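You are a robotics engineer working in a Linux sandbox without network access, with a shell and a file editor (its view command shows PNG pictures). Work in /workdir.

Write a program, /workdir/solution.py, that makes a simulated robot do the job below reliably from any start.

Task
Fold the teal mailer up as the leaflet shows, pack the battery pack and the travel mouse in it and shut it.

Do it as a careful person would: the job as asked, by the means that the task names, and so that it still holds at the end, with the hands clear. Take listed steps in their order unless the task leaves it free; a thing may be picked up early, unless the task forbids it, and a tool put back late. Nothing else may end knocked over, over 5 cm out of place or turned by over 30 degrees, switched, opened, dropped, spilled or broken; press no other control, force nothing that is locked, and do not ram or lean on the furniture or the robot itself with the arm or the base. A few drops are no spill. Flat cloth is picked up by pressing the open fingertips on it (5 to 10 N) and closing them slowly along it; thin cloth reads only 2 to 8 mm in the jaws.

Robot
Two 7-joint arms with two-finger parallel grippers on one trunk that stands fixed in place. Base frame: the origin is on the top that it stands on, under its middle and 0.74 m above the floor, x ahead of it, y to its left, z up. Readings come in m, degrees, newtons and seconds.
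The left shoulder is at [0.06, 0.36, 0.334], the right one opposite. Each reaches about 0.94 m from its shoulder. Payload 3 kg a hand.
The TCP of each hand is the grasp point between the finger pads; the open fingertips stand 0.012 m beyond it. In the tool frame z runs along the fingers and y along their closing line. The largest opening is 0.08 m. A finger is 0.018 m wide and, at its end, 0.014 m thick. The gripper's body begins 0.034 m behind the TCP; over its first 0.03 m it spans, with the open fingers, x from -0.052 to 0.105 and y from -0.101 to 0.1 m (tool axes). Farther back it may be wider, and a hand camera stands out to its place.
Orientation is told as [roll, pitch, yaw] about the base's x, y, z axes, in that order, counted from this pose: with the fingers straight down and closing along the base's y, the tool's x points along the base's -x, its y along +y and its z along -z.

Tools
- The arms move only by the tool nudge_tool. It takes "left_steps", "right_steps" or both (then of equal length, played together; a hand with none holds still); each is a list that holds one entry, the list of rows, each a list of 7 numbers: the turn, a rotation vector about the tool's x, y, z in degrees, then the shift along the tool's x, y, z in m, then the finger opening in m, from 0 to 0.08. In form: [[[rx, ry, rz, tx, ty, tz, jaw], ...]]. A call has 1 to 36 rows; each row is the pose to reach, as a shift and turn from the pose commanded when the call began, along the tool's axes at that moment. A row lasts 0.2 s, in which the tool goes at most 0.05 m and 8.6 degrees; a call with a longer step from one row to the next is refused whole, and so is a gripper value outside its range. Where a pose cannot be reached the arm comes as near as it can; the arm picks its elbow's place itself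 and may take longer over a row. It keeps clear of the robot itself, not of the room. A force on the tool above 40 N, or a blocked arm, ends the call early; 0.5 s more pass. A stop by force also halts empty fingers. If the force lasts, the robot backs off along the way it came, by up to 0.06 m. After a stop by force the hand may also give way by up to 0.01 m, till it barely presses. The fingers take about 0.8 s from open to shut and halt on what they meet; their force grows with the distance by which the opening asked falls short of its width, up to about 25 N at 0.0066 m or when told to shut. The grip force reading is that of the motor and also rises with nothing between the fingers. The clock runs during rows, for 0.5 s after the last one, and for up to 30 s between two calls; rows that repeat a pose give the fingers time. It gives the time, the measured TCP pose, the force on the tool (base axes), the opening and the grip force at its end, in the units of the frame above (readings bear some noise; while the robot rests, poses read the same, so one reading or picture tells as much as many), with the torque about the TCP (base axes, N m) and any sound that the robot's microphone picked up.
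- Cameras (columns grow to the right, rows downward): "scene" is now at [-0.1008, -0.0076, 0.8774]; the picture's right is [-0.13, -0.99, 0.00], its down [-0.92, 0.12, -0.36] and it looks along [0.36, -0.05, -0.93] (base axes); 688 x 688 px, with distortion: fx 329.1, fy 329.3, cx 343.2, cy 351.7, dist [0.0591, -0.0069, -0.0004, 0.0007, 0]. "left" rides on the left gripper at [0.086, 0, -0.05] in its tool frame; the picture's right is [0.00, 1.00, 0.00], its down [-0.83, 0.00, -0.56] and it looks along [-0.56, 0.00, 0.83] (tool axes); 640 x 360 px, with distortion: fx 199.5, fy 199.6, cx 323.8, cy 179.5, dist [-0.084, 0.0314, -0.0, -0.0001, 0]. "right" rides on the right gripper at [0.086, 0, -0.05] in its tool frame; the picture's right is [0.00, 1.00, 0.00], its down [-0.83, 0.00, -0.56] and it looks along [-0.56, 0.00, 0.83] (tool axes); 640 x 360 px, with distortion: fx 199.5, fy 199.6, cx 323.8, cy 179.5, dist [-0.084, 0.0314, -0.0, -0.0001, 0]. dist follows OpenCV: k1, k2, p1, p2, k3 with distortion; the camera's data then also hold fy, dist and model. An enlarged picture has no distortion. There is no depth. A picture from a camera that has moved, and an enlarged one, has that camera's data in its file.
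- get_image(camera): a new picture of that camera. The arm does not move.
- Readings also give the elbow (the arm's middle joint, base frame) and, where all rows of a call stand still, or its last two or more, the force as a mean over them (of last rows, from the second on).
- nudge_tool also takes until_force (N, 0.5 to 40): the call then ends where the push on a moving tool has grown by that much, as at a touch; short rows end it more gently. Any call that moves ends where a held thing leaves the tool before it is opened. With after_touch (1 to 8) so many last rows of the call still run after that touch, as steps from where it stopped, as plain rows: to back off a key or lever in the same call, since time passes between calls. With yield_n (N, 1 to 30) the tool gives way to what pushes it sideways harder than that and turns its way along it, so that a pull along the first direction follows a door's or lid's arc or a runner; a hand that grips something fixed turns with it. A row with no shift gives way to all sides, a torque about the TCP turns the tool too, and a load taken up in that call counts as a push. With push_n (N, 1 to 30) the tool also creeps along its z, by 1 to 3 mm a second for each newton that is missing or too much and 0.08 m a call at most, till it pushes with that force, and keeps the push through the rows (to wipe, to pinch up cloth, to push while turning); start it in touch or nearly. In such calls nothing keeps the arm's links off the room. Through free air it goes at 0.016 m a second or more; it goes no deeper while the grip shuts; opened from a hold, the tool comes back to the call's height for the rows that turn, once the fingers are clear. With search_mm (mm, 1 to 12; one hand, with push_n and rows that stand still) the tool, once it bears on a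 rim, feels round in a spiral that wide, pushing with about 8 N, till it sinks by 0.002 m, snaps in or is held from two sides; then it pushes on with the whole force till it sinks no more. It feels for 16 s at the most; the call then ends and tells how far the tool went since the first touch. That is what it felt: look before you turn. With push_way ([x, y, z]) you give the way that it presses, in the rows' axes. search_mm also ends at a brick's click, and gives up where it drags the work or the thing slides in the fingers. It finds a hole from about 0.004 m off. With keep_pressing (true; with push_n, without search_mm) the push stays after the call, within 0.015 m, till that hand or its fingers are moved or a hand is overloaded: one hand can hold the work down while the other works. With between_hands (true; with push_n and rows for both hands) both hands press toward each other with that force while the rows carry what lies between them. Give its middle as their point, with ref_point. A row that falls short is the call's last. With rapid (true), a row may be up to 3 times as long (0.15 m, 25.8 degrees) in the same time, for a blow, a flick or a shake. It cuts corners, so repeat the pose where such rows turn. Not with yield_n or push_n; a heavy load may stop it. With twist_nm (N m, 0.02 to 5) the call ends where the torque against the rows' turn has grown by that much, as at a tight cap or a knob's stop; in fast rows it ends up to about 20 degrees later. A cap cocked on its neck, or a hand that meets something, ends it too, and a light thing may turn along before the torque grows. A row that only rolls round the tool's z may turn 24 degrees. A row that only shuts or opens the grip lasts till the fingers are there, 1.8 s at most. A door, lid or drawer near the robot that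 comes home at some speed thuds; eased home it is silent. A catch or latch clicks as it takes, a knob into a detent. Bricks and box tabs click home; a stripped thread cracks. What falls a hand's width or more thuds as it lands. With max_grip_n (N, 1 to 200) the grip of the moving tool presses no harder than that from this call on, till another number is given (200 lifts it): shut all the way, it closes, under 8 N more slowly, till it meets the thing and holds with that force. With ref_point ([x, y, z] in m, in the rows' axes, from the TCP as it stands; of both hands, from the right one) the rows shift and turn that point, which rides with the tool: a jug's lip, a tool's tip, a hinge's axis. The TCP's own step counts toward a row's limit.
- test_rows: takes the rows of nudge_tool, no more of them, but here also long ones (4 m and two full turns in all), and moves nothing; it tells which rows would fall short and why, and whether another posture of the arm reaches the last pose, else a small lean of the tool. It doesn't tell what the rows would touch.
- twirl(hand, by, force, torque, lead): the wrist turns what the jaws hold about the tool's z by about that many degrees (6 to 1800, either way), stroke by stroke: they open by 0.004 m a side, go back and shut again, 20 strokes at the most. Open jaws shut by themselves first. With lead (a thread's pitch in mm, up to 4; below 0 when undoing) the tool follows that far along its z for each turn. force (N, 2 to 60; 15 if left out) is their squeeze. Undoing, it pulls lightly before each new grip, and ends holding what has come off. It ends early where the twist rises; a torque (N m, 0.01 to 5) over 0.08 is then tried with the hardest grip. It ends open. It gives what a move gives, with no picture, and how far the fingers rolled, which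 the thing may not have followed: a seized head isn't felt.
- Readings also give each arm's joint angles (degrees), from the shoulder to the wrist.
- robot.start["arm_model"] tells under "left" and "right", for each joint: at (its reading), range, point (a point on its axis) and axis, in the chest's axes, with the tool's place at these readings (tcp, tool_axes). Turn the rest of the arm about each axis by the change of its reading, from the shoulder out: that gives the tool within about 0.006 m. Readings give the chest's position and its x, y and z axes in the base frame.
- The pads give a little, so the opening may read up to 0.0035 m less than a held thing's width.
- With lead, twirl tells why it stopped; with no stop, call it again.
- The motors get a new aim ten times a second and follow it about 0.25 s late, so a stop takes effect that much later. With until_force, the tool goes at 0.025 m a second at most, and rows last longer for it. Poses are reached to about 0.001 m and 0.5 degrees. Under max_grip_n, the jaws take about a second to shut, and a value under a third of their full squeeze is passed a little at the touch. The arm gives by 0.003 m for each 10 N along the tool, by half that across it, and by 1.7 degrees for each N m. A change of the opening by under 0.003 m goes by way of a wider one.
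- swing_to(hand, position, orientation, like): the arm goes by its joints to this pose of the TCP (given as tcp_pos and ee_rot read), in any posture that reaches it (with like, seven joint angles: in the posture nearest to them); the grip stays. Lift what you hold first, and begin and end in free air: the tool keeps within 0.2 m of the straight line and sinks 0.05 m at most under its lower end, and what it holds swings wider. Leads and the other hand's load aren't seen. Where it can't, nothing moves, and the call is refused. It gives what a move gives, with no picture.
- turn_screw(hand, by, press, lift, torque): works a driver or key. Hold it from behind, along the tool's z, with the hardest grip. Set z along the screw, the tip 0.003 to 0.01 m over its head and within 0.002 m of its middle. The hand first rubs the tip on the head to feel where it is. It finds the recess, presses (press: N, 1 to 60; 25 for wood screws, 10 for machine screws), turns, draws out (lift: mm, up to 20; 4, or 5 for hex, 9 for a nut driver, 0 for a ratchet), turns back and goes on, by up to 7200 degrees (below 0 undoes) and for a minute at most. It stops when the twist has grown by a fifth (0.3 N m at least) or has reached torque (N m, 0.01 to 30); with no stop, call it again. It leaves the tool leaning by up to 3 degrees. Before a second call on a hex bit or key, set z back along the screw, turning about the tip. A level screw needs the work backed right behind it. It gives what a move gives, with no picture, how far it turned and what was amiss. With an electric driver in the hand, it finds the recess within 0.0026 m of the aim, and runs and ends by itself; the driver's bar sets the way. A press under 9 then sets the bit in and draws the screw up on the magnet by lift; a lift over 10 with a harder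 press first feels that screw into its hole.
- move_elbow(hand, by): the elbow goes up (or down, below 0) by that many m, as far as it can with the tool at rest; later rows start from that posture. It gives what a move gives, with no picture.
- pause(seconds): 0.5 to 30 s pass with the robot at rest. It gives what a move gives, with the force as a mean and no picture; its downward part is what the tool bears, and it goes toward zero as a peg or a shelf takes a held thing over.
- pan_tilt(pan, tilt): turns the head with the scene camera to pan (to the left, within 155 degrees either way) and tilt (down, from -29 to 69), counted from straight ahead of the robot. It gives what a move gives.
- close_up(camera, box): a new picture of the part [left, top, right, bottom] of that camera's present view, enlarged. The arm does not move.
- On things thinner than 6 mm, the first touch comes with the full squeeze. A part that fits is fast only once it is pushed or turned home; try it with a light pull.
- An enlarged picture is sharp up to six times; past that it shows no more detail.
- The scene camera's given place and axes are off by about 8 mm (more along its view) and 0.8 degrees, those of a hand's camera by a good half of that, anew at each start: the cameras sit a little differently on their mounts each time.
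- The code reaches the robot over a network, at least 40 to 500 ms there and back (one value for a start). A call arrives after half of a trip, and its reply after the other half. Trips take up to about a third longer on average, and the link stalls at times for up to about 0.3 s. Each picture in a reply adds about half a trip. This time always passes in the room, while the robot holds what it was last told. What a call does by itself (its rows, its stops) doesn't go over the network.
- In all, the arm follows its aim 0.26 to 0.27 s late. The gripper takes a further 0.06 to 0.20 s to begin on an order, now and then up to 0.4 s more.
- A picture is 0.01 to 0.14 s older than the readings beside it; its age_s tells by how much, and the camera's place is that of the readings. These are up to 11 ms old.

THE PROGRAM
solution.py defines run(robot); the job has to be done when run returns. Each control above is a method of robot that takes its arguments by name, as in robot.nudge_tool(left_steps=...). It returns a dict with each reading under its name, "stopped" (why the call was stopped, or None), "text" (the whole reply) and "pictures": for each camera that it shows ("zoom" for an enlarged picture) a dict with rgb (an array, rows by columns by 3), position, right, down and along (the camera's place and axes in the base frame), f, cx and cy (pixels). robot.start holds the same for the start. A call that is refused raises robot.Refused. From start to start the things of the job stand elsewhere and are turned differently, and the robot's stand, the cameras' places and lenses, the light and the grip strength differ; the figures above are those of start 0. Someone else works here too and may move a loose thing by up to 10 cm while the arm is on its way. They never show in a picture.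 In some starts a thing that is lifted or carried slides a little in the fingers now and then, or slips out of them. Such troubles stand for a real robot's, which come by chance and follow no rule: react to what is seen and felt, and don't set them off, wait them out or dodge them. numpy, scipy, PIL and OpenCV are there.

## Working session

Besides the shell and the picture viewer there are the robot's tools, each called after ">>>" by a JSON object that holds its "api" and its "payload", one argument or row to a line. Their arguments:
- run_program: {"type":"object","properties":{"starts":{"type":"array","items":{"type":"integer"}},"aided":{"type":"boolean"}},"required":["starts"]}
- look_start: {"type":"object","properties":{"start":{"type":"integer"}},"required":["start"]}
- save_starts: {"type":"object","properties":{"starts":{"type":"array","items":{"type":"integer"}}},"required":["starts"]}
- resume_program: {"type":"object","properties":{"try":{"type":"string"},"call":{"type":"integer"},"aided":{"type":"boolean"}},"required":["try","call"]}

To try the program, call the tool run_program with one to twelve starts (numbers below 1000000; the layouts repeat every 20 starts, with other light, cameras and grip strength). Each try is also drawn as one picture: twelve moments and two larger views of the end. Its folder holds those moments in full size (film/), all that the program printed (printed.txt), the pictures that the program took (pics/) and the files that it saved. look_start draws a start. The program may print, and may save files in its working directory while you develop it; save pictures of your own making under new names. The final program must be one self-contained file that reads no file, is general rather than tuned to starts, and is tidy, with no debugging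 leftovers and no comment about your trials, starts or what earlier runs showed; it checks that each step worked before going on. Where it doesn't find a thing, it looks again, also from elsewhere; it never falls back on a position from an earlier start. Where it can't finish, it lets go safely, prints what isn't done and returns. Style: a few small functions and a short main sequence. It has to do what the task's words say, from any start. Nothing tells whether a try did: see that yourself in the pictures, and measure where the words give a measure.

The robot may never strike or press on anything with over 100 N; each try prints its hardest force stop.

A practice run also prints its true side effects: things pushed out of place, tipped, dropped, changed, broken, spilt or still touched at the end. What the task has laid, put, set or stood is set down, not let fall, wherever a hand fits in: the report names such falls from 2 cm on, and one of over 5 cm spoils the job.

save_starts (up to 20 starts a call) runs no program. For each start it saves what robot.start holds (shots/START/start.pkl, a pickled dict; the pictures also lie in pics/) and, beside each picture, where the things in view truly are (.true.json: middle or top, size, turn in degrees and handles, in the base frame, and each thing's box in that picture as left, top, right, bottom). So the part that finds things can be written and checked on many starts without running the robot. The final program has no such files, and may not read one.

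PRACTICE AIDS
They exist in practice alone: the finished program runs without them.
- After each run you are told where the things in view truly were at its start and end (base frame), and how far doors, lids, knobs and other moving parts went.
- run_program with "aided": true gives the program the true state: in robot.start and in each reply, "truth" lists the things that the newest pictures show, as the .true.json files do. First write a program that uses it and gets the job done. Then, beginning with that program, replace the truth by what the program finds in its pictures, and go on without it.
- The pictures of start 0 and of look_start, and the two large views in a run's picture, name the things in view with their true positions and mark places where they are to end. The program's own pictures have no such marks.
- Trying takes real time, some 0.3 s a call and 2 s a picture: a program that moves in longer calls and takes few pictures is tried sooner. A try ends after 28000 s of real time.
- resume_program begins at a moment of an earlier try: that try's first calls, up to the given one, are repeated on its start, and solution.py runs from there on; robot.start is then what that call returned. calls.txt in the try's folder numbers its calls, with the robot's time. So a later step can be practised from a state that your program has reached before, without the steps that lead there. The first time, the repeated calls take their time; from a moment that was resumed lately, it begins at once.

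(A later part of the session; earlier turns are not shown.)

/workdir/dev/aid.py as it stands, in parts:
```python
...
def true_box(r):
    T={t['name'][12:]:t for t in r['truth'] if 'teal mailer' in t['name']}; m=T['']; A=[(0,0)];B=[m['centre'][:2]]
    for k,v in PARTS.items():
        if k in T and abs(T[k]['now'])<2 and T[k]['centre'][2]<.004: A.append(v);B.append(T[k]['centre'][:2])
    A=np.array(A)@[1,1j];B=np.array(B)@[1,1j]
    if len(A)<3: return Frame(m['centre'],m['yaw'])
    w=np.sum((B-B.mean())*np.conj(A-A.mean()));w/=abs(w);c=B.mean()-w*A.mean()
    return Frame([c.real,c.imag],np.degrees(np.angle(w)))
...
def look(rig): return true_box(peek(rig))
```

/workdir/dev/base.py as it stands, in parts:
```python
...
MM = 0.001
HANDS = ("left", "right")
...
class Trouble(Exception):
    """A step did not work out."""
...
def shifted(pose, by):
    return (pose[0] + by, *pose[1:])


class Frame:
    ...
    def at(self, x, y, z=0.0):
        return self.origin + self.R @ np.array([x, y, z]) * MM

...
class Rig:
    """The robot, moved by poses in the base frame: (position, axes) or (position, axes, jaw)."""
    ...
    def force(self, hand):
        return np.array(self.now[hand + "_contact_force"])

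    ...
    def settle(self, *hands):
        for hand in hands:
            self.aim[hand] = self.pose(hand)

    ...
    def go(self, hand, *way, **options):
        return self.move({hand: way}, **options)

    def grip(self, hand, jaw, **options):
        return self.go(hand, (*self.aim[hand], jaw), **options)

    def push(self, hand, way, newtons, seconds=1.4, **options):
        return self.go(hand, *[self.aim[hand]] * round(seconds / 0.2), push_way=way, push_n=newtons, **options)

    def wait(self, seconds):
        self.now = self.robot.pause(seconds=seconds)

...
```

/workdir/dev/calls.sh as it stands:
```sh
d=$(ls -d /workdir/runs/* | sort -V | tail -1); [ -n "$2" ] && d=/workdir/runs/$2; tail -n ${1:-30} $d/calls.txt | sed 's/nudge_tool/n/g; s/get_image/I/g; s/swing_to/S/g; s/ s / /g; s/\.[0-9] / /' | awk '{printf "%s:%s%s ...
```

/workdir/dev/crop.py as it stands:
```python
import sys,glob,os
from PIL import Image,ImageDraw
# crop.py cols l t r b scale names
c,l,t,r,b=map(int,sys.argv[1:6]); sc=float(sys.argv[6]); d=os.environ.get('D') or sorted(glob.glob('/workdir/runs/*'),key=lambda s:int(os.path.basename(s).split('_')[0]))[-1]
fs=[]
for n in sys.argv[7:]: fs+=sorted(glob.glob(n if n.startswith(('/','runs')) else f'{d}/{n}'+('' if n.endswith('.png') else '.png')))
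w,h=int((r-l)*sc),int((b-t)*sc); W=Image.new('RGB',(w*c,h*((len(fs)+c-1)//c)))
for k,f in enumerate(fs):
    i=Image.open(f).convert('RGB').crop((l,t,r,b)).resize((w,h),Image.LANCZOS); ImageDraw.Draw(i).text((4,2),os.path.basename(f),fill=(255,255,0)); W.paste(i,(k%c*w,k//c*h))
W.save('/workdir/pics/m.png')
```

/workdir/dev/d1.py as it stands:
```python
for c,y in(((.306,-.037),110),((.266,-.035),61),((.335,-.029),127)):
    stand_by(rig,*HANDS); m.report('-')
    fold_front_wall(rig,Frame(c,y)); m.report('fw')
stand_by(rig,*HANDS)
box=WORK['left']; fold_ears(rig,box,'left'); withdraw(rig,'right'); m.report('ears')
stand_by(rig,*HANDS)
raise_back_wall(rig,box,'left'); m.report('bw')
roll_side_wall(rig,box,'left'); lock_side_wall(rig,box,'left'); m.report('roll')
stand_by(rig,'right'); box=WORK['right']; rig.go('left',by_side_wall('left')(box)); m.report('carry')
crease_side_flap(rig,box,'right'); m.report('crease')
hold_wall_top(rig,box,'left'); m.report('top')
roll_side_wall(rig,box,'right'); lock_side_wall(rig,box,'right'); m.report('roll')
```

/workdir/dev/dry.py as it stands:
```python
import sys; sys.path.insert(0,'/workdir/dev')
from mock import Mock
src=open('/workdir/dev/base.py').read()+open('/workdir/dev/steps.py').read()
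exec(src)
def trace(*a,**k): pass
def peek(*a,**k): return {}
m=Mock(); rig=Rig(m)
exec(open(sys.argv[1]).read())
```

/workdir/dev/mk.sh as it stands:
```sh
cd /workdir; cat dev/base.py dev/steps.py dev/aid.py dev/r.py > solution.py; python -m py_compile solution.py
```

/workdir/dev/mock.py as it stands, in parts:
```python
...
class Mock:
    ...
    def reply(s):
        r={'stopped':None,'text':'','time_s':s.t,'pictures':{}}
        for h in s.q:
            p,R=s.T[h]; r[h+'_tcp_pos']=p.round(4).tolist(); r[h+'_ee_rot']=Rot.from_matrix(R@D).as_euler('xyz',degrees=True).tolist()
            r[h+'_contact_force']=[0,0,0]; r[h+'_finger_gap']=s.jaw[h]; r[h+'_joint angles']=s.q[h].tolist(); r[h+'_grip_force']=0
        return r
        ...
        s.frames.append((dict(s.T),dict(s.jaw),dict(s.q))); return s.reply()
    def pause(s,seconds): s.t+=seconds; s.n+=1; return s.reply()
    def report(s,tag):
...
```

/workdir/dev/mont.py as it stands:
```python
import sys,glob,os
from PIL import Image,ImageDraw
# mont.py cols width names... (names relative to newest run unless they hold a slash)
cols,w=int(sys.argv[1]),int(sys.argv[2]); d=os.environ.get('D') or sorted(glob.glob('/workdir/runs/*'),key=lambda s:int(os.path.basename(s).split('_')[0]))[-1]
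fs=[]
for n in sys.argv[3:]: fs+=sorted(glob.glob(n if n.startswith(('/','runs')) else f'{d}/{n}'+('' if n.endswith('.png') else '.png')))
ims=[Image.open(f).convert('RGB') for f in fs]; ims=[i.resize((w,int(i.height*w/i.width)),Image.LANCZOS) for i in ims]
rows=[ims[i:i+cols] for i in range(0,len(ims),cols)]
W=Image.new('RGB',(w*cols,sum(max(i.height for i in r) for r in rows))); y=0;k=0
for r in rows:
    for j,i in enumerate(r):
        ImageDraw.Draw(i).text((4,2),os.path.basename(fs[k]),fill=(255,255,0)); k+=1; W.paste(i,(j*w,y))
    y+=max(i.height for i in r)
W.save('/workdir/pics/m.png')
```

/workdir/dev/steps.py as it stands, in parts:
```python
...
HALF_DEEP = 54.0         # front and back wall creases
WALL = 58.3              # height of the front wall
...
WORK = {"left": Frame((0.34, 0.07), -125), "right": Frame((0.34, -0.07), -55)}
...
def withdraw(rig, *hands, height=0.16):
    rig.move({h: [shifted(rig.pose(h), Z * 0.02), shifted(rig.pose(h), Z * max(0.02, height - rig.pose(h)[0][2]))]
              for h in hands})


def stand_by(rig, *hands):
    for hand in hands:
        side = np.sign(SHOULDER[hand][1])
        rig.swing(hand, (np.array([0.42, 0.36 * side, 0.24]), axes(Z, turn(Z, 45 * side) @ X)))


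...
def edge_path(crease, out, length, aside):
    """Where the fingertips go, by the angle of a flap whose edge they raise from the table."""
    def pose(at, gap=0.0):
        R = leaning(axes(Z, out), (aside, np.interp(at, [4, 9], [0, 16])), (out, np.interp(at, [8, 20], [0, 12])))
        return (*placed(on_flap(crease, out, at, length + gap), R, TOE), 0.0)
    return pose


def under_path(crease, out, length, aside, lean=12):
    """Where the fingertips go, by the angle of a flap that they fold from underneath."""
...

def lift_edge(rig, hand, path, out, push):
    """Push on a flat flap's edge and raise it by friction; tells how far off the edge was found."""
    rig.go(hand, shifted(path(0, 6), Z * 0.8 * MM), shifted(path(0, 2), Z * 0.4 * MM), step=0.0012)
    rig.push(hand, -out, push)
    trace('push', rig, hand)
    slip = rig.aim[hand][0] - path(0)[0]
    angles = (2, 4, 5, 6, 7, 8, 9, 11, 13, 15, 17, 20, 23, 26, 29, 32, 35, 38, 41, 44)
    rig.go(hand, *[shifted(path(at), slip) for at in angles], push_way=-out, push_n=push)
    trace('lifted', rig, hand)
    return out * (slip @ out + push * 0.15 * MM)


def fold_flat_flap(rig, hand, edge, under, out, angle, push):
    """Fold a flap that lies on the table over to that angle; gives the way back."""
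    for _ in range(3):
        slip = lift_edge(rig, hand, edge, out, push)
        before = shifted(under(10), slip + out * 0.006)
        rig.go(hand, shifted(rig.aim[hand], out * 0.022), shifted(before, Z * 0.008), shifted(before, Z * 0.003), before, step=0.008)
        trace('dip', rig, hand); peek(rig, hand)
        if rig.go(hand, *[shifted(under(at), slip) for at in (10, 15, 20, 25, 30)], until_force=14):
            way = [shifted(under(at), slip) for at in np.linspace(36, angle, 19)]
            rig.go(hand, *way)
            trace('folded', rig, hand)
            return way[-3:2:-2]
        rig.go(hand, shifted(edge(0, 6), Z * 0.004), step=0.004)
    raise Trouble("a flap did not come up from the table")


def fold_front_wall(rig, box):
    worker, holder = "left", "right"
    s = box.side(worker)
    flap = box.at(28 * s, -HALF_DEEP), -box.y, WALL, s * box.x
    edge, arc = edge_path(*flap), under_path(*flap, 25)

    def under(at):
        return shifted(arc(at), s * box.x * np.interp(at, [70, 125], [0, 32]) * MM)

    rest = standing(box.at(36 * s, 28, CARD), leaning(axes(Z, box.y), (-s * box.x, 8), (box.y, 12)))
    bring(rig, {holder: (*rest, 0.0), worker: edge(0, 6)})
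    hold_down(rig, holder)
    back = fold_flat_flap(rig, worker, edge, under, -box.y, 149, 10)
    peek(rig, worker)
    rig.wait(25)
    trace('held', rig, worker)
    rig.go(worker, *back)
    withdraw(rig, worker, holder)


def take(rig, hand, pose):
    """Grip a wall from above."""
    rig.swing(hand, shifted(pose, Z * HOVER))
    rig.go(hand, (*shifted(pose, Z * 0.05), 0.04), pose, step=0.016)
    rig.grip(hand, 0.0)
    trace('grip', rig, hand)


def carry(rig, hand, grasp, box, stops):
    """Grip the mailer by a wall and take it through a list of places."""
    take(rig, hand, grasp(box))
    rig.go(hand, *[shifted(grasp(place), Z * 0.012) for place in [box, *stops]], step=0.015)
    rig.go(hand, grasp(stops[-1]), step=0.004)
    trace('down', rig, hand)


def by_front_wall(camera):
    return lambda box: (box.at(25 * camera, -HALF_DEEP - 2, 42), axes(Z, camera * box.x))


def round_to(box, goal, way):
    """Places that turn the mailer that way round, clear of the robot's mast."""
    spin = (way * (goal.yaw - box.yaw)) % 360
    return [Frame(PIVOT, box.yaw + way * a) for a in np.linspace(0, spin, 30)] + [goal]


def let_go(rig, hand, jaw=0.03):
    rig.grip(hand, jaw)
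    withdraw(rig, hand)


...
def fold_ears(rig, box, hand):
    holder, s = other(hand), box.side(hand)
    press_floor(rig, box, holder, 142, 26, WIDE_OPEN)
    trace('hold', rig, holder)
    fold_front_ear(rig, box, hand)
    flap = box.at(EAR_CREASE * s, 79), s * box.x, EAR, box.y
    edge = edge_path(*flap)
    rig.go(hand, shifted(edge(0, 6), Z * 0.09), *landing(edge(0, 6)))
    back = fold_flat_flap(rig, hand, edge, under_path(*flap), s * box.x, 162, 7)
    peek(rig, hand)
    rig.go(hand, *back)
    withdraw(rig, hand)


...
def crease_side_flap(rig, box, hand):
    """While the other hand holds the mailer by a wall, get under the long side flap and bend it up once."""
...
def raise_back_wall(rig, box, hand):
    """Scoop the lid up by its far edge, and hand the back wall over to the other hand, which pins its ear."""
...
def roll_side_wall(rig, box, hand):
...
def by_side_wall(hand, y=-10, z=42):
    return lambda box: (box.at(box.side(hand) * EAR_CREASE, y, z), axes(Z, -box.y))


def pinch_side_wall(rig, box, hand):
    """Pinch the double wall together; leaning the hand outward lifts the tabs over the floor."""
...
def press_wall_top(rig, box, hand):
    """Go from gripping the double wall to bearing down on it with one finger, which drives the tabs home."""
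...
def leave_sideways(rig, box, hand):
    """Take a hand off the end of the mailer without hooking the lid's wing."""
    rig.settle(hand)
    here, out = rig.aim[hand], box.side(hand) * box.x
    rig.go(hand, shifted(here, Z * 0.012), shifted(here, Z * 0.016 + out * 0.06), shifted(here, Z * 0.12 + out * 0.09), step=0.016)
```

View /workdir/runs/054_start7/film.png

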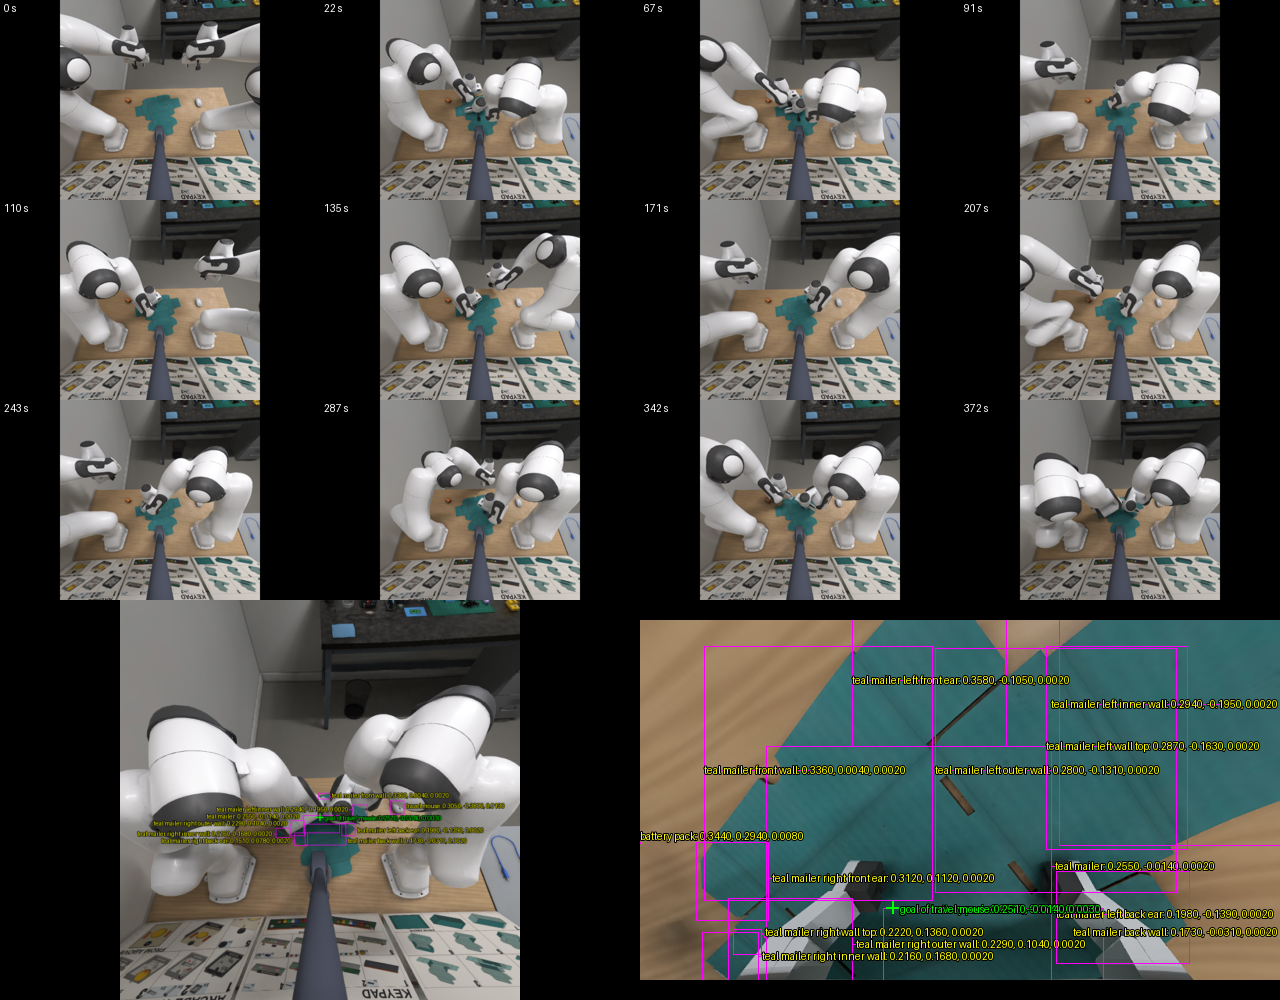

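```bash
cd /workdir && python - <<'EOF'
s=open('dev/steps.py').read()
a=s.index('def lift_edge('); b=s.index('def fold_front_wall(')
s=s[:a]+'''def lift_edge(rig, hand, path, out, push):
    """Push on a flat flap's edge and raise it by friction; tells how far off the edge was found."""
    rig.go(hand, shifted(path(0, 6), Z * 0.8 * MM), shifted(path(0, 2), Z * 0.2 * MM), step=0.0012)
    rig.push(hand, -out, push)
    trace('push', rig, hand)
    slip = (rig.aim[hand][0] - path(0)[0]) * (1, 1, 0)
    angles = (0, 0, 1, 2, 3, *np.arange(4, 9.5, 0.5), 10.5, 12, 14, 16, 18, *range(20, 45, 3))
    rig.go(hand, *[shifted(path(at, -min(at / 15, 0.6)), slip) for at in angles], push_way=-out, push_n=push)
    trace('lifted', rig, hand)
    return out * (slip @ out)


def fold_flat_flap(rig, hand, edge, under, out, angle, push):
    """Fold a flap that lies on the table over to that angle; gives the way back."""
    for more in (0, 2, 3, 4):
        slip = lift_edge(rig, hand, edge, out, push + more)
        before = shifted(under(10), slip + out * 0.007)
        rig.go(hand, shifted(rig.aim[hand], out * 0.022), shifted(before, Z * 0.008), shifted(before, Z * 0.003), before, step=0.008)
        free = rig.feel(hand)
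        trace('dip', rig, hand)
        if rig.go(hand, *[shifted(under(at), slip) for at in (10, 15, 20, 25, 30, 35)], until_force=14):
            load = (rig.feel(hand) - free) @ out
            print('load', load, free)
            if load > 0.8:
                way = [shifted(under(at), slip) for at in np.linspace(41, angle, 18)]
                rig.go(hand, *way)
                trace('folded', rig, hand)
                return way[-3:2:-2]
        rig.go(hand, shifted(before, Z * 0.01), shifted(edge(0, 6), Z * 0.004), step=0.005)
    raise Trouble("a flap did not come up from the table")


'''+s[b:]
s=s.replace('''    flap = box.at(28 * s, -HALF_DEEP), -box.y, WALL, s * box.x
    edge, arc = edge_path(*flap), under_path(*flap, 25)''','''    flap = box.at(28 * s, -HALF_DEEP), -box.y, WALL
    edge, arc = edge_path(*flap, -s * box.x), under_path(*flap, s * box.x, 25)''')
s=s.replace("-box.y, 149, 10)","-box.y, 149, 12)").replace("s * box.x, 162, 7)","s * box.x, 162, 9)")
open('dev/steps.py','w').write(s)
s=open('dev/base.py').read()
s=s.replace('''    def wait(self''','''    def feel(self, hand):
        """The force on a resting hand, as a mean over a second."""
        self.wait(1.0)
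        return self.force(hand)

    def wait(self''')
open('dev/base.py','w').write(s)
s=open('dev/mock.py').read()
s=s.replace("r[h+'_contact_force']=[0,0,0]","r[h+'_contact_force']=np.random.randn(3)*0 if not getattr(s,'paused',0)%2==0 else -s.T[h][1][:,0]*-5").replace("def pause(s,seconds): s.t+=seconds;","def pause(s,seconds): s.paused=getattr(s,'paused',0)+(seconds<2); s.t+=seconds;")
s=s.replace("r[h+'_finger_gap']=s.jaw[h]","r[h+'_finger_gap']=s.jaw[h]")
open('dev/mock.py','w').write(s)
EOF
cat > dev/r.py <<'EOF'
def run(robot):
    rig=Rig(robot)
    stand_by(rig,*HANDS); box=look(rig)
    fold_front_wall(rig,box); stand_by(rig,'left'); r=peek(rig); box=true_box(r)
    if angles(r).get('front wall',0)<80: return
    carry(rig,'right',by_front_wall(-1),box,round_to(box,WORK['right'],-1)); let_go(rig,'right'); stand_by(rig,'right'); box=look(rig)
    fold_ears(rig,box,'right'); withdraw(rig,'left'); stand_by(rig,*HANDS); box=look(rig)
    carry(rig,'right',by_front_wall(1),box,[WORK['left']]); let_go(rig,'right'); box=look(rig)
    fold_ears(rig,box,'left')
    withdraw(rig,'right'); stand_by(rig,'left'); box=look(rig)
    take(rig,'right',by_front_wall(1)(box))
    crease_side_flap(rig,box,'left'); let_go(rig,'right'); box=look(rig)
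    raise_back_wall(rig,box,'left'); box=look(rig)
    roll_side_wall(rig,box,'left'); box=look(rig)
    pinch_side_wall(rig,box,'left'); box=look(rig); press_wall_top(rig,box,'left')
    if angles(peek(rig,'left')).get('left wall top',0)<80: return
    leave_sideways(rig,box,'right'); box=look(rig); stand_by(rig,'right'); box=look(rig)
    rig.settle('left'); g=by_side_wall('left')(box)
    rig.go('left',shifted(rig.aim['left'],Z*.012),(*shifted(g,Z*.045),.04),g,step=.012); rig.grip('left',0.0); trace('grip',rig,'left')
    rig.go('left',*[shifted(by_side_wall('left')(p),Z*.012) for p in (box,WORK['right'])],step=.015)
    rig.go('left',by_side_wall('left')(WORK['right']),step=.004); box=look(rig)
    crease_side_flap(rig,box,'right'); box=look(rig)
    press_wall_top(rig,box,'left'); box=look(rig)
    roll_side_wall(rig,box,'right'); box=look(rig); pinch_side_wall(rig,box,'right'); box=look(rig); press_wall_top(rig,box,'right')
    peek(rig)
EOF
sed -i 's/lock_side_wall(rig,box,\(.[a-z]*.\))/pinch_side_wall(rig,box,\1)/g; s/hold_wall_top/press_wall_top/' dev/d1.py
sh dev/mk.sh; python dev/dry.py dev/d1.py | grep -v load
```

```text
-          t   6 n2 | l err0 q4<160 q5 0..0 q6 46..46 q7 -135..-135 ey0.36 | r err0 q4<160 q5 -0..-0 q6 46..46 q7 -135..-135 ey0.36 gap1000
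fw         t  69 n18 | l err0 q4<146 q5 -7..55 q6 14..48 q7 -163..-109 ey0.29 | r err0 q4<170 q5 -75..-6 q6 -21..9 q7 41..106 ey0.33 gap9
-          t  75 n20 | l err0 q4<160 q5 0..0 q6 46..46 q7 -135..-135 ey0.36 | r err0 q4<160 q5 -0..-0 q6 46..46 q7 -135..-135 ey0.36 gap1000
fw         t 137 n36 | l err0 q4<135 q5 -15..21 q6 20..52 q7 -176..-139 ey0.24 | r err27 q4<161 q5 -32..1 q6 -3..22 q7 100..118 ey0.29 gap9
-          t 143 n38 | l err0 q4<160 q5 0..0 q6 46..46 q7 -135..-135 ey0.36 | r err0 q4<160 q5 -0..-0 q6 46..46 q7 -135..-135 ey0.36 gap245
fw         t 206 n54 | l err0 q4<149 q5 -3..71 q6 12..45 q7 -161..-100 ey0.30 | r err0 q4<165 q5 25..76 q6 -19..11 q7 -52..-2 ey0.32 gap9
ears       t 268 n76 | l err0 q4<171 q5 -23..34 q6 2..48 q7 -149..-5 ey0.37 | r err0 q4<162 q5 -0..-0 q6 3..46 q7 -135..-91 ey0.36 gap7
bw         t 323 n98 | l err0 q4<160 q5 0..49 q6 37..87 q7 -135..-77 ey0.36 | r err0 q4<169 q5 -64..-0 q6 -2..46 q7 -135..-34 ey0.36 gap12
roll       t 347 n106 | l err0 q4<159 q5 -1..35 q6 8..44 q7 -56..2 ey0.35 gap9
carry      t 352 n108 | l err0 q4<157 q5 9..19 q6 8..13 q7 3..79 ey0.25 | r err0 q4<160 q5 -0..-0 q6 46..46 q7 -135..-135 ey0.36 gap1000
crease     t 372 n116 | l err0 q4<151 q5 7..17 q6 12..18 q7 81..89 ey0.23 | r err0 q4<149 q5 33..49 q6 48..69 q7 21..34 ey0.39 gap72
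top        t 379 n119 | l err0 q4<162 q5 -24..6 q6 5..19 q7 89..114 ey0.26 gap185
roll       t 403 n127 | r err0 q4<159 q5 -1..35 q6 8..44 q7 -56..2 ey0.35 gap8
```

>>> {"api": "run_program", "payload": {
  "starts": [0,7],
  "aided": true
}}

```text
start 0: the program ran to its end; ended at 397 s after 152 calls; force stops 0; side effects: mailer right back ear is still touched; mailer left inner is still touched; picture: runs/055_start0/film.png
truly, at the start (base frame, m): teal mailer middle [0.306, -0.037, 0.002], turned 110.0 degrees; battery pack middle [0.272, 0.32, 0.008], turned -108.0 degrees; teal mailer inside top [0.302, -0.038, 0.003], turned 110.0 degrees; travel mouse middle [0.305, -0.38, 0.013], turned 96.0 degrees; teal mailer right front ear middle [0.346, 0.095, 0.002], turned to -0.0 degrees (shut 90.0, open 0.0); teal mailer front wall middle [0.384, -0.009, 0.002], turned to 0.0 degrees (shut 90.0, open 0.0); teal mailer left inner wall middle [0.369, -0.212, 0.002], turned to 0.0 degrees (shut 90.0, open 0.0); teal mailer right wall top middle [0.254, 0.107, 0.002], turned to 0.0 degrees (shut 90.0, open 0.0); teal mailer right inner wall middle [0.243, 0.138, 0.002], turned to 0.0 degrees (shut 90.0, open 0.0); teal mailer right outer wall middle [0.265, 0.076, 0.002], turned to -0.0 degrees (shut 90.0, open 0.0); teal mailer left wall top middle [0.358, -0.181, 0.002], turned to 0.0 degrees (shut 90.0, open 0.0); teal mailer left front ear middle [0.421, -0.114, 0.002], turned to -0.0 degrees (shut 90.0, open 0.0); teal mailer left outer wall middle [0.347, -0.15, 0.002], turned to -0.0 degrees (shut 90.0, open 0.0)
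truly, at the end (base frame, m): teal mailer middle [0.353, 0.074, 0.002], turned -134.0 degrees; battery pack middle [0.272, 0.32, 0.008], turned -108.0 degrees; teal mailer inside top [0.356, 0.071, 0.003], turned -134.0 degrees; travel mouse middle [0.305, -0.38, 0.013], turned 96.0 degrees; teal mailer left wall top middle [0.42, 0.144, 0.062], turned to 66.1 degrees (shut 90.0, open 0.0); teal mailer right back ear middle [0.312, -0.013, 0.029], turned to 82.5 degrees (shut 90.0, open 0.0); teal mailer left outer wall middle [0.419, 0.143, 0.031], turned to 80.5 degrees (shut 90.0, open 0.0); teal mailer left front ear middle [0.391, 0.159, 0.031], turned to 88.3 degrees (shut 90.0, open 0.0); teal mailer right outer wall middle [0.27, -0.014, 0.002], turned to 1.0 degrees (shut 90.0, open 0.0); teal mailer right wall top middle [0.247, -0.038, 0.003], turned to -0.5 degrees (shut 90.0, open 0.0); teal mailer left inner wall middle [0.4, 0.123, 0.053], turned to 55.4 degrees (shut 90.0, open 0.0); teal mailer right lid wing middle [0.323, -0.037, 0.113], turned to 1.0 degrees (shut 90.0, open 0.0); teal mailer right inner wall middle [0.225, -0.061, 0.003], turned to 0.4 degrees (shut 90.0, open 0.0); teal mailer left lid wing middle [0.462, 0.109, 0.113], turned to 0.5 degrees (shut 90.0, open 0.0); teal mailer right front ear middle [0.269, 0.031, 0.031], turned to 86.3 degrees (shut 90.0, open 0.0); teal mailer back wall middle [0.391, 0.037, 0.031], turned to 91.5 degrees (shut 90.0, open 0.0)
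truly, parts that move: teal mailer right front ear turns from 90 (shut) to 0 (open) degrees: -0 at the start, -27.9 to 162.2 on the way, 86.3 at the end; teal mailer front wall turns from 90 (shut) to 0 (open) degrees: 0 at the start, 0 to 146.8 on the way, 87.1 at the end; teal mailer left inner wall turns from 90 (shut) to 0 (open) degrees: 0 at the start, 0 to 108.7 on the way, 55.4 at the end; teal mailer right wall top turns from 90 (shut) to 0 (open) degrees: 0 at the start, -0.5 to 0 on the way, -0.5 at the end; teal mailer right inner wall turns from 90 (shut) to 0 (open) degrees: 0 at the start, 0 to 0.5 on the way, 0.4 at the end; teal mailer right outer wall turns from 90 (shut) to 0 (open) degrees: -0 at the start, -0.3 to 4.8 on the way, 1 at the end; teal mailer left wall top turns from 90 (shut) to 0 (open) degrees: 0 at the start, -0.2 to 98.6 on the way, 66.1 at the end; teal mailer left front ear turns from 90 (shut) to 0 (open) degrees: -0 at the start, -27.9 to 162.6 on the way, 88.3 at the end
3  10 153   3  40 -80]
pressed t=338 l p[0.353, 0.0345, 0.2096] d[0. 0. 0.] F[1.7, 1.4, 7.7] g0.0027 q[  43   -6   -5  147   49   49 -124]
  p17 r BW=90 FW=88 LBE=88 lid=9 RBE=89 RFE=86 TF=-9  @[0.336, 0.074, 0.002] -125.0 tilt1
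ear2 t=348 r p[0.2872, -0.0578, 0.0605] d[0. 0. 0.] F[-8.6, 1.9, 18.6] g0.0795 q[ 64  12 -15 155 -69  12 -27]
  p18 r BW=91 FW=88 LBE=88 lid=6 RBE=91 RFE=86 TF=-6  @[0.334, 0.073, 0.002] -124.0 tilt0
  p19 s BW=90 FW=88 LBE=88 lid=-4 RBE=86 RFE=86 ROW=4  @[0.347, 0.072, 0.007] -131.0 tilt4
90 t=367 l p[0.4101, 0.1581, 0.1246] d[ 1.  -0.6  1.2] F[0.4, 0.2, 0.9] g0.0 q[  7   0  23 156  -1  24 -10]
  p20 l LBE=89 LFE=89 LIW=5 LOW=83 LWT=5 RBE=86 RFE=86 ROW=5  @[0.346, 0.072, 0.008] -130.0 tilt4
over t=372 l p[0.385, 0.1291, 0.0766] d[ 0.1 -1.7  2. ] F[1.1, 0.4, 2.3] g0.06 q[ 12  10  21 156 -14  16   5]
  p21 l LBE=90 LFE=90 LIW=26 LOW=90 LWT=72 RBE=87 RFE=86 ROW=4  @[0.346, 0.072, 0.006] -130.0 tilt3
145 t=376 l p[0.3887, 0.135, 0.0402] d[-0.2 -0.5  0.6] F[-1.7, -1.0, 1.7] g0.0326 q[ 17  17  13 154 -23  10  10]
  p22 l FW=88 LBE=90 LFE=90 LIW=47 LOW=90 LWT=99 RBE=86 RFE=86  @[0.346, 0.071, 0.003] -130.0 tilt1
  p23 s BW=91 FW=88 LFE=90 LIW=49 LOW=90 LWT=99 RBE=86 RFE=86 ROW=2  @[0.346, 0.071, 0.003] -130.0 tilt1
jaw t=379 l p[0.3902, 0.1378, 0.0427] d[ 0.1 -0.9  1.7] F[-2.2, -3.1, 1.9] g0.0246 q[ 16  17  14 154 -22  10  10]
  p24 l BW=91 FW=88 LFE=90 LIW=61 LOW=90 LWT=98 RBE=86 RFE=86 ROW=4  @[0.346, 0.071, 0.006] -130.0 tilt3
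jaw t=382 l p[0.3942, 0.142, 0.0424] d[-0.2 -1.8  0.4] F[-1.4, -5.1, 0.6] g0.0166 q[ -7  20  33 153  -7  12  -9]
  p25 l FW=88 LFE=89 LIW=91 LOW=89 LWT=78 RBE=86 RFE=86 ROW=4  @[0.346, 0.071, 0.005] -130.0 tilt3
sq t=385 l p[0.3949, 0.1438, 0.0417] d[0.6 0.1 0.7] F[0.4, 2.2, 0.2] g0.0091 q[ 16  17  12 154 -22  10   9]
  p26 l FW=87 LFE=90 LIW=109 LOW=90 LWT=72 RBE=86 RFE=86 ROW=2  @[0.347, 0.071, 0.004] -130.0 tilt2
  p27 s FW=87 LFE=90 LIW=109 LOW=90 LWT=72 RBE=86 RFE=86 ROW=2  @[0.346, 0.071, 0.004] -130.0 tilt2
above t=391 l p[0.4255, 0.174, 0.0751] d[-2.5 -5.1 -1. ] F[-6.4, -15.5, 0.1] g0.0803 q[ -4  12  28 154   7  14 -23]
  p28 l BW=91 LFE=89 LIW=67 LOW=84 LWT=64 RBE=83 RFE=86 ROW=3  @[0.353, 0.076, 0.005] -133.0 tilt2
top t=396 l p[0.43, 0.1788, 0.0684] d[0. 0. 0.] F[-3.7, 0.3, 23.7] g0.0802 q[ -6  14  29 154   7  14 -25]
  p29 l BW=92 LFE=88 LIW=55 LOW=80 LWT=66 RBE=82 RFE=86  @[0.353, 0.074, 0.002] -134.0 tilt0
  p30 l BW=92 LFE=88 LIW=55 LOW=80 LWT=66 RBE=82 RFE=86  @[0.353, 0.074, 0.002] -134.0 tilt0

start 7: the program crashed; ended at 394 s after 163 calls; force stops 4, the hardest at 60 N; side effects: mailer back is still touched; mailer right back ear is still touched; mailer left side is still touched; mailer left inner is still touched; mailer lid is still touched; mailer left roll is still touched; picture: runs/055_start7/film.png
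truly, at the start (base frame, m): teal mailer middle [0.274, 0.008, 0.002], turned 102.0 degrees; battery pack middle [0.344, 0.294, 0.008], turned 47.0 degrees; teal mailer inside top [0.27, 0.007, 0.003], turned 102.0 degrees; travel mouse middle [0.305, -0.38, 0.013], turned 96.0 degrees; teal mailer right front ear middle [0.33, 0.134, 0.002], turned to -0.0 degrees (shut 90.0, open 0.0); teal mailer front wall middle [0.355, 0.026, 0.002], turned to 0.0 degrees (shut 90.0, open 0.0); teal mailer left inner wall middle [0.314, -0.174, 0.002], turned to 0.0 degrees (shut 90.0, open 0.0); teal mailer left front ear middle [0.378, -0.083, 0.002], turned to -0.0 degrees (shut 90.0, open 0.0); teal mailer left wall top middle [0.307, -0.142, 0.002], turned to 0.0 degrees (shut 90.0, open 0.0); teal mailer left outer wall middle [0.3, -0.11, 0.002], turned to -0.0 degrees (shut 90.0, open 0.0); teal mailer right outer wall middle [0.248, 0.125, 0.002], turned to -0.0 degrees (shut 90.0, open 0.0); teal mailer right wall top middle [0.241, 0.157, 0.002], turned to 0.0 degrees (shut 90.0, open 0.0); teal mailer right inner wall middle [0.234, 0.189, 0.002], turned to 0.0 degrees (shut 90.0, open 0.0); teal mailer left back ear middle [0.217, -0.118, 0.002], turned to 0.0 degrees (shut 90.0, open 0.0)
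truly, at the end (base frame, m): teal mailer middle [0.368, -0.017, 0.022], turned -107.0 degrees; battery pack middle [0.358, 0.306, 0.008], turned 73.0 degrees; travel mouse middle [0.305, -0.38, 0.013], turned 96.0 degrees; teal mailer left front ear middle [0.359, 0.078, 0.044], turned to 90.0 degrees (shut 90.0, open 0.0); teal mailer left outer wall middle [0.392, 0.072, 0.046], turned to 90.4 degrees (shut 90.0, open 0.0); teal mailer left inner wall middle [0.39, 0.065, 0.048], turned to 99.5 degrees (shut 90.0, open 0.0); teal mailer left wall top middle [0.389, 0.071, 0.076], turned to 80.9 degrees (shut 90.0, open 0.0); teal mailer right back ear middle [0.377, -0.099, 0.06], turned to 115.1 degrees (shut 90.0, open 0.0); teal mailer right outer wall middle [0.333, -0.132, 0.029], turned to 0.3 degrees (shut 90.0, open 0.0); teal mailer right front ear middle [0.307, -0.09, 0.054], turned to 85.8 degrees (shut 90.0, open 0.0); teal mailer right wall top middle [0.323, -0.164, 0.031], turned to -0.3 degrees (shut 90.0, open 0.0); teal mailer right lid wing middle [0.403, -0.127, 0.144], turned to -1.4 degrees (shut 90.0, open 0.0); teal mailer front wall middle [0.311, 0.001, 0.045], turned to 83.2 degrees (shut 90.0, open 0.0); teal mailer right inner wall middle [0.314, -0.195, 0.033], turned to 0.3 degrees (shut 90.0, open 0.0); teal mailer back wall middle [0.42, -0.031, 0.057], turned to 84.6 degrees (shut 90.0, open 0.0); teal mailer lid middle [0.432, -0.03, 0.137], turned to -13.0 degrees (shut 90.0, open 0.0)
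truly, parts that move: teal mailer right front ear turns from 90 (shut) to 0 (open) degrees: -0 at the start, -27.9 to 161.9 on the way, 85.8 at the end; teal mailer front wall turns from 90 (shut) to 0 (open) degrees: 0 at the start, 0 to 146.6 on the way, 83.2 at the end; teal mailer left inner wall turns from 90 (shut) to 0 (open) degrees: 0 at the start, 0 to 102.6 on the way, 99.5 at the end; teal mailer left front ear turns from 90 (shut) to 0 (open) degrees: -0 at the start, -27.9 to 163 on the way, 90 at the end; teal mailer left wall top turns from 90 (shut) to 0 (open) degrees: 0 at the start, -0.3 to 99.1 on the way, 80.9 at the end; teal mailer left outer wall turns from 90 (shut) to 0 (open) degrees: -0 at the start, -0 to 90.4 on the way, 90.4 at the end; teal mailer right outer wall turns from 90 (shut) to 0 (open) degrees: -0 at the start, -0.1 to 3.9 on the way, 0.3 at the end; teal mailer right wall top turns from 90 (shut) to 0 (open) degrees: 0 at the start, -0.4 to 0 on the way, -0.3 at the end
 q[ -1  17  24 156   2   8 -16]
  p29 l FW=86 LFE=90 LIW=98 LOW=90 LWT=81 RBE=78 RFE=86 ROW=3  @[0.364, 0.067, 0.005] -138.0 tilt2
  p30 l FW=86 LFE=90 LIW=98 LOW=90 LWT=81 RBE=78 RFE=86 ROW=2  @[0.365, 0.067, 0.004] -138.0 tilt2
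STOP 380.8 stopped in row 5 (left hand): the force on the tool passed its limit at 53 N (the readings are from after the stop); the commanded pose is now the mea
  p31 s BW=83 FW=86 LFE=89 LIW=98 LOW=90 LWT=82 RBE=69 RFE=86 ROW=3  @[0.352, 0.054, 0.009] -143.0 tilt4
SWINGSTOP 383.2 right stopped (left hand): the force on the tool passed its limit at 60 N (the readings are from after the stop); the commande
  p32 s BW=83 FW=83 LFE=89 LIW=99 LOW=90 LWT=82 RBE=92 RFE=86  @[0.387, 0.028, 0.029] -123.0 tilt7
grip t=388 l p[0.4246, 0.1118, 0.0405] d[-1.7  5.  -1.5] F[1.4, 14.5, 1.6] g0.012 q[ 21  20  10 146 -13  14  10]
STOP 389.6 stopped in row 5 (left hand): the force on the tool passed its limit at 44 N (the readings are from after the stop); the commanded pose is now the mea
STOP 393.2 stopped in row 15 (right hand): the force on the tool passed its limit at 41 N (the readings are from after the stop); the commanded pose is now the m
  p33 s BW=85 FW=83 LFE=90 LIW=100 LOW=90 LWT=81 RBE=115 RFE=86  @[0.368, -0.017, 0.022] -107.0 tilt7
Traceback (most recent call last):
  File "solution.py", line 603, in run
    crease_side_flap(rig,box,'right'); box=look(rig)
    ~~~~~~~~~~~~~~~~^^^^^^^^^^^^^^^^^
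  File "solution.py", line 409, in crease_side_flap
    rig.swing(hand, shifted(before, Z * HOVER))
    ~~~~~~~~~^^^^^^^^^^^^^^^^^^^^^^^^^^^^^^^^^^
  File "solution.py", line 555, in _swing
    _sw(self,hand,*a,**k)
    ~~~^^^^^^^^^^^^^^^^^^
  File "solution.py", line 182, in swing
    self.now = self.robot.swing_to(hand=hand, position=p.tolist(), orientation=rpy.tolist(),
               ~~~~~~~~~~~~~~~~~~~^^^^^^^^^^^^^^^^^^^^^^^^^^^^^^^^^^^^^^^^^^^^^^^^^^^^^^^^^^
Refused: it found no way there; nothing moved
```

```bash
cd /workdir; grep -hE '^(load|push|lifted)' runs/055_start*/printed.txt | cut -c1-130; grep -n -A32 '^pressed' runs/055_start7/printed.txt | cut -c1-150; sh dev/calls.sh 42 055_start0
```

```text
push t=28 l p[0.4109, 0.0302, 0.0135] d[0. 0. 0.] F[12.0, 3.0, -0.7] g0.0002 q[  36   28    6  138  -12   14 -108]
lifted t=35 l p[0.4017, 0.0234, 0.0493] d[0. 0. 0.] F[6.9, 1.3, 0.0] g0.0002 q[  32   28   12  126   -3   47 -116]
load 3.1952612843342 [-0.2 -0.6  0.4]
push t=148 r p[0.4869, -0.1437, 0.0132] d[0. 0. 0.] F[5.0, -6.6, 0.2] g0.0 q[-10  34  30 135 -50  21 -62]
lifted t=155 r p[0.4841, -0.133, 0.0453] d[0. 0. 0.] F[2.1, -4.7, 4.2] g0.0 q[-21  39  45 126 -26  48 -85]
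load 1.0169240667792196 [1.3 0.3 0. ]
push t=234 l p[0.4882, 0.1447, 0.0123] d[0. 0. 0.] F[6.1, 7.1, 1.8] g0.0 q[ -9  34  28 135 -47  21 -64]
lifted t=241 l p[0.4812, 0.1287, 0.0446] d[0. 0. 0.] F[0.5, 0.7, -0.6] g0.0 q[-19  38  43 126 -24  47 -86]
load 2.681559361224534 [-0.7 -0.7  0. ]
push t=322 l p[0.5193, -0.0767, 0.015] d[0. 0. 0.] F[6.1, -2.1, -0.7] g0.0707 q[ 41  44   3 103  -3  36 -81]
lifted t=325 l p[0.5244, -0.0816, 0.0558] d[0. 0. 0.] F[2.4, -0.9, -0.1] g0.0705 q[ 39  57   5  70  -1  84 -83]
push t=28 l p[0.3852, 0.061, 0.0135] d[0. 0. 0.] F[10.7, 2.5, 0.2] g0.0 q[  29   26    9  145  -23   10 -107]
lifted t=35 l p[0.3749, 0.0553, 0.0492] d[0. 0. 0.] F[7.2, 1.9, 1.1] g0.0 q[  25   24   18  134  -10   44 -118]
load 2.9753919306453844 [0.4 0.9 0. ]
push t=145 r p[0.488, -0.1446, 0.0127] d[0. 0. 0.] F[5.5, -6.8, -0.2] g0.0001 q[-11  34  30 135 -50  22 -62]
lifted t=151 r p[0.4855, -0.1336, 0.0451] d[0. 0. 0.] F[2.4, -5.0, 3.7] g0.0001 q[-21  39  45 125 -26  48 -84]
load 2.373477503324624 [0.4 0.8 0.1]
push t=226 l p[0.4871, 0.1442, 0.0135] d[0. 0. 0.] F[5.1, 7.5, -0.7] g0.0 q[ -9  33  29 135 -48  22 -64]
lifted t=232 l p[0.4802, 0.1287, 0.0445] d[0. 0. 0.] F[1.8, 0.3, 0.0] g0.0 q[-20  38  44 126 -24  47 -85]
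load 1.4923080835290032 [-0.7 -0.1  0. ]
push t=309 l p[0.5211, -0.0762, 0.0147] d[0. 0. 0.] F[4.3, -2.5, -0.8] g0.0706 q[ 41  44   2 103  -3  35 -80]
lifted t=312 l p[0.526, -0.0809, 0.0559] d[0. 0. 0.] F[2.1, -1.5, -0.1] g0.07 q[ 39  57   5  69   0  84 -83]
47:pressed t=324 l p[0.3536, 0.0354, 0.2083] d[0. 0. 0.] F[1.7, 0.5, 6.1] g0.003 q[  43   -6   -5  147   50   48 -125]
48-  p17 r BW=88 FW=88 LBE=86 lid=14 RBE=89 RFE=86 TF=-10  @[0.337, 0.073, 0.002] -125.0 tilt0
49-ear2 t=333 r p[0.2893, -0.0562, 0.0616] d[0. 0. 0.] F[-7.5, 4.1, 20.7] g0.0799 q[ 66  12 -17 155 -68  12 -27]
50-  p18 r BW=88 FW=88 LBE=86 lid=12 RBE=92 RFE=86 TF=-7  @[0.335, 0.074, 0.002] -124.0 tilt0
51-  p19 s BW=87 FW=88 LBE=86 lid=-2 RBE=89 RFE=86  @[0.342, 0.073, 0.002] -127.0 tilt1
52-90 t=350 l p[0.3989, 0.1632, 0.1235] d[0.6 0.  0.1] F[0.9, 1.4, 0.9] g0.0 q[  5  -1  26 158   1  23  -8]
53-  p20 l LBE=89 LFE=89 LIW=4 LOW=84 LWT=5 RBE=89 RFE=86 ROW=2  @[0.342, 0.072, 0.004] -127.0 tilt2
54-over t=355 l p[0.3771, 0.1339, 0.0744] d[ 1.3  0.1 -0.2] F[0.3, -0.1, 1.6] g0.0603 q[  9  10  23 157 -15  15   9]
55-  p21 l LBE=90 LFE=90 LIW=10 LOW=90 LWT=83 RBE=89 RFE=86 ROW=2  @[0.341, 0.072, 0.003] -127.0 tilt1
56-145 t=359 l p[0.3798, 0.138, 0.0399] d[ 0.2 -0.7  0.3] F[-0.2, -2.3, 0.9] g0.037 q[ 15  17  14 155 -25   9  16]
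57-  p22 l FW=88 LBE=90 LFE=90 LIW=46 LOW=90 LWT=99 RBE=89 RFE=86  @[0.342, 0.072, 0.002] -127.0 tilt0
58-  p23 s BW=88 FW=88 LFE=90 LIW=46 LOW=90 LWT=99 RBE=89 RFE=86  @[0.342, 0.072, 0.002] -127.0 tilt1
59-STOP 361.8 stopped in row 4 (left hand): the held thing left the tool; the commanded pose is now the measured one
60-jaw t=363 l p[0.3828, 0.1421, 0.0411] d[ 0.4 -0.5  0.1] F[-0.5, -1.9, 0.1] g0.025 q[ 14  16  14 155 -25  10  15]
61-  p24 l FW=88 LFE=90 LIW=58 LOW=90 LWT=99 RBE=89 RFE=86 ROW=2  @[0.342, 0.072, 0.003] -127.0 tilt1
62-jaw t=367 l p[0.3852, 0.1475, 0.0422] d[-1.2 -0.4  0.2] F[-0.3, -2.8, -0.2] g0.015 q[-10  20  35 156  -9  11  -4]
63-  p25 l FW=87 LFE=89 LIW=92 LOW=89 LWT=77 RBE=90 RFE=86  @[0.342, 0.072, 0.003] -127.0 tilt1
64-sq t=369 l p[0.3862, 0.1482, 0.0414] d[-0.1  0.4  0.4] F[1.4, -1.4, 3.3] g0.0093 q[ 14  16  13 155 -24  10  14]
65-  p26 l FW=86 LFE=90 LIW=103 LOW=90 LWT=78 RBE=90 RFE=86  @[0.342, 0.072, 0.002] -127.0 tilt0
66-  p27 s FW=86 LFE=90 LIW=103 LOW=90 LWT=78 RBE=90 RFE=86  @[0.342, 0.072, 0.002] -127.0 tilt0
67-TXT 374.1 heard: click, click
68-above t=374 l p[0.4187, 0.1843, 0.0773] d[ 1.6 -0.7  1.2] F[-0.9, 1.0, 2.2] g0.0798 q[ -6  10  30 157   7  13 -20]
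69-  p28 l FW=86 LFE=90 LIW=98 LOW=90 LWT=81 RBE=79 RFE=86 ROW=4  @[0.363, 0.068, 0.006] -137.0 tilt3
70-top t=378 l p[0.4182, 0.1837, 0.0481] d[0. 0. 0.] F[-1.6, -1.0, 1.4] g0.0801 q[ -1  17  24 156   2   8 -16]
71-  p29 l FW=86 LFE=90 LIW=98 LOW=90 LWT=81 RBE=78 RFE=86 ROW=3  @[0.364, 0.067, 0.005] -138.0 tilt2
72-  p30 l FW=86 LFE=90 LIW=98 LOW=90 LWT=81 RBE=78 RFE=86 ROW=2  @[0.365, 0.067, 0.004] -138.0 tilt2
73-STOP 380.8 stopped in row 5 (left hand): the force on the tool passed its limit at 53 N (the readings are from after the stop); the commanded pose 
74-  p31 s BW=83 FW=86 LFE=89 LIW=98 LOW=90 LWT=82 RBE=69 RFE=86 ROW=3  @[0.352, 0.054, 0.009] -143.0 tilt4
75-SWINGSTOP 383.2 right stopped (left hand): the force on the tool passed its limit at 60 N (the readings are from after the stop); the commande
76-  p32 s BW=83 FW=83 LFE=89 LIW=99 LOW=90 LWT=82 RBE=92 RFE=86  @[0.387, 0.028, 0.029] -123.0 tilt7
77-grip t=388 l p[0.4246, 0.1118, 0.0405] d[-1.7  5.  -1.5] F[1.4, 14.5, 1.6] g0.012 q[ 21  20  10 146 -13  14  10]
78-STOP 389.6 stopped in row 5 (left hand): the force on the tool passed its limit at 44 N (the readings are from after the stop); the commanded pose 
79-STOP 393.2 stopped in row 15 (right hand): the force on the tool passed its limit at 41 N (the readings are from after the stop); the commanded pos
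111:310n 112:314S 113:317n 114:318n 115:322n 116:325n 117:331n 118:334n 119:336n 120:338n 121:338I 122:342n 123:343n 124:346n 125:348n 126:348I 127:350n 128:354n 129:356n 130:356I 131:359S 132:362n 133:366n 134:367I 135:372n 136:372I 137:375n 138:376I 139:376I 140:379n 141:379I 142:382n 143:382I 144:385n 145:385I 146:386I 147:391n 148:391I 149:393n 150:395n 151:396I 152:396I 
```

```bash
cd /workdir && D=runs/055_start0 python dev/mont.py 2 640 p18 p20 p26 p28; cp pics/m.png pics/m1.png;  D=runs/055_start7 python dev/crop.py 3 230 200 450 400 2 p19 p23 p27 p31 2>&1 | tail -1
```

```text
(no output)
```

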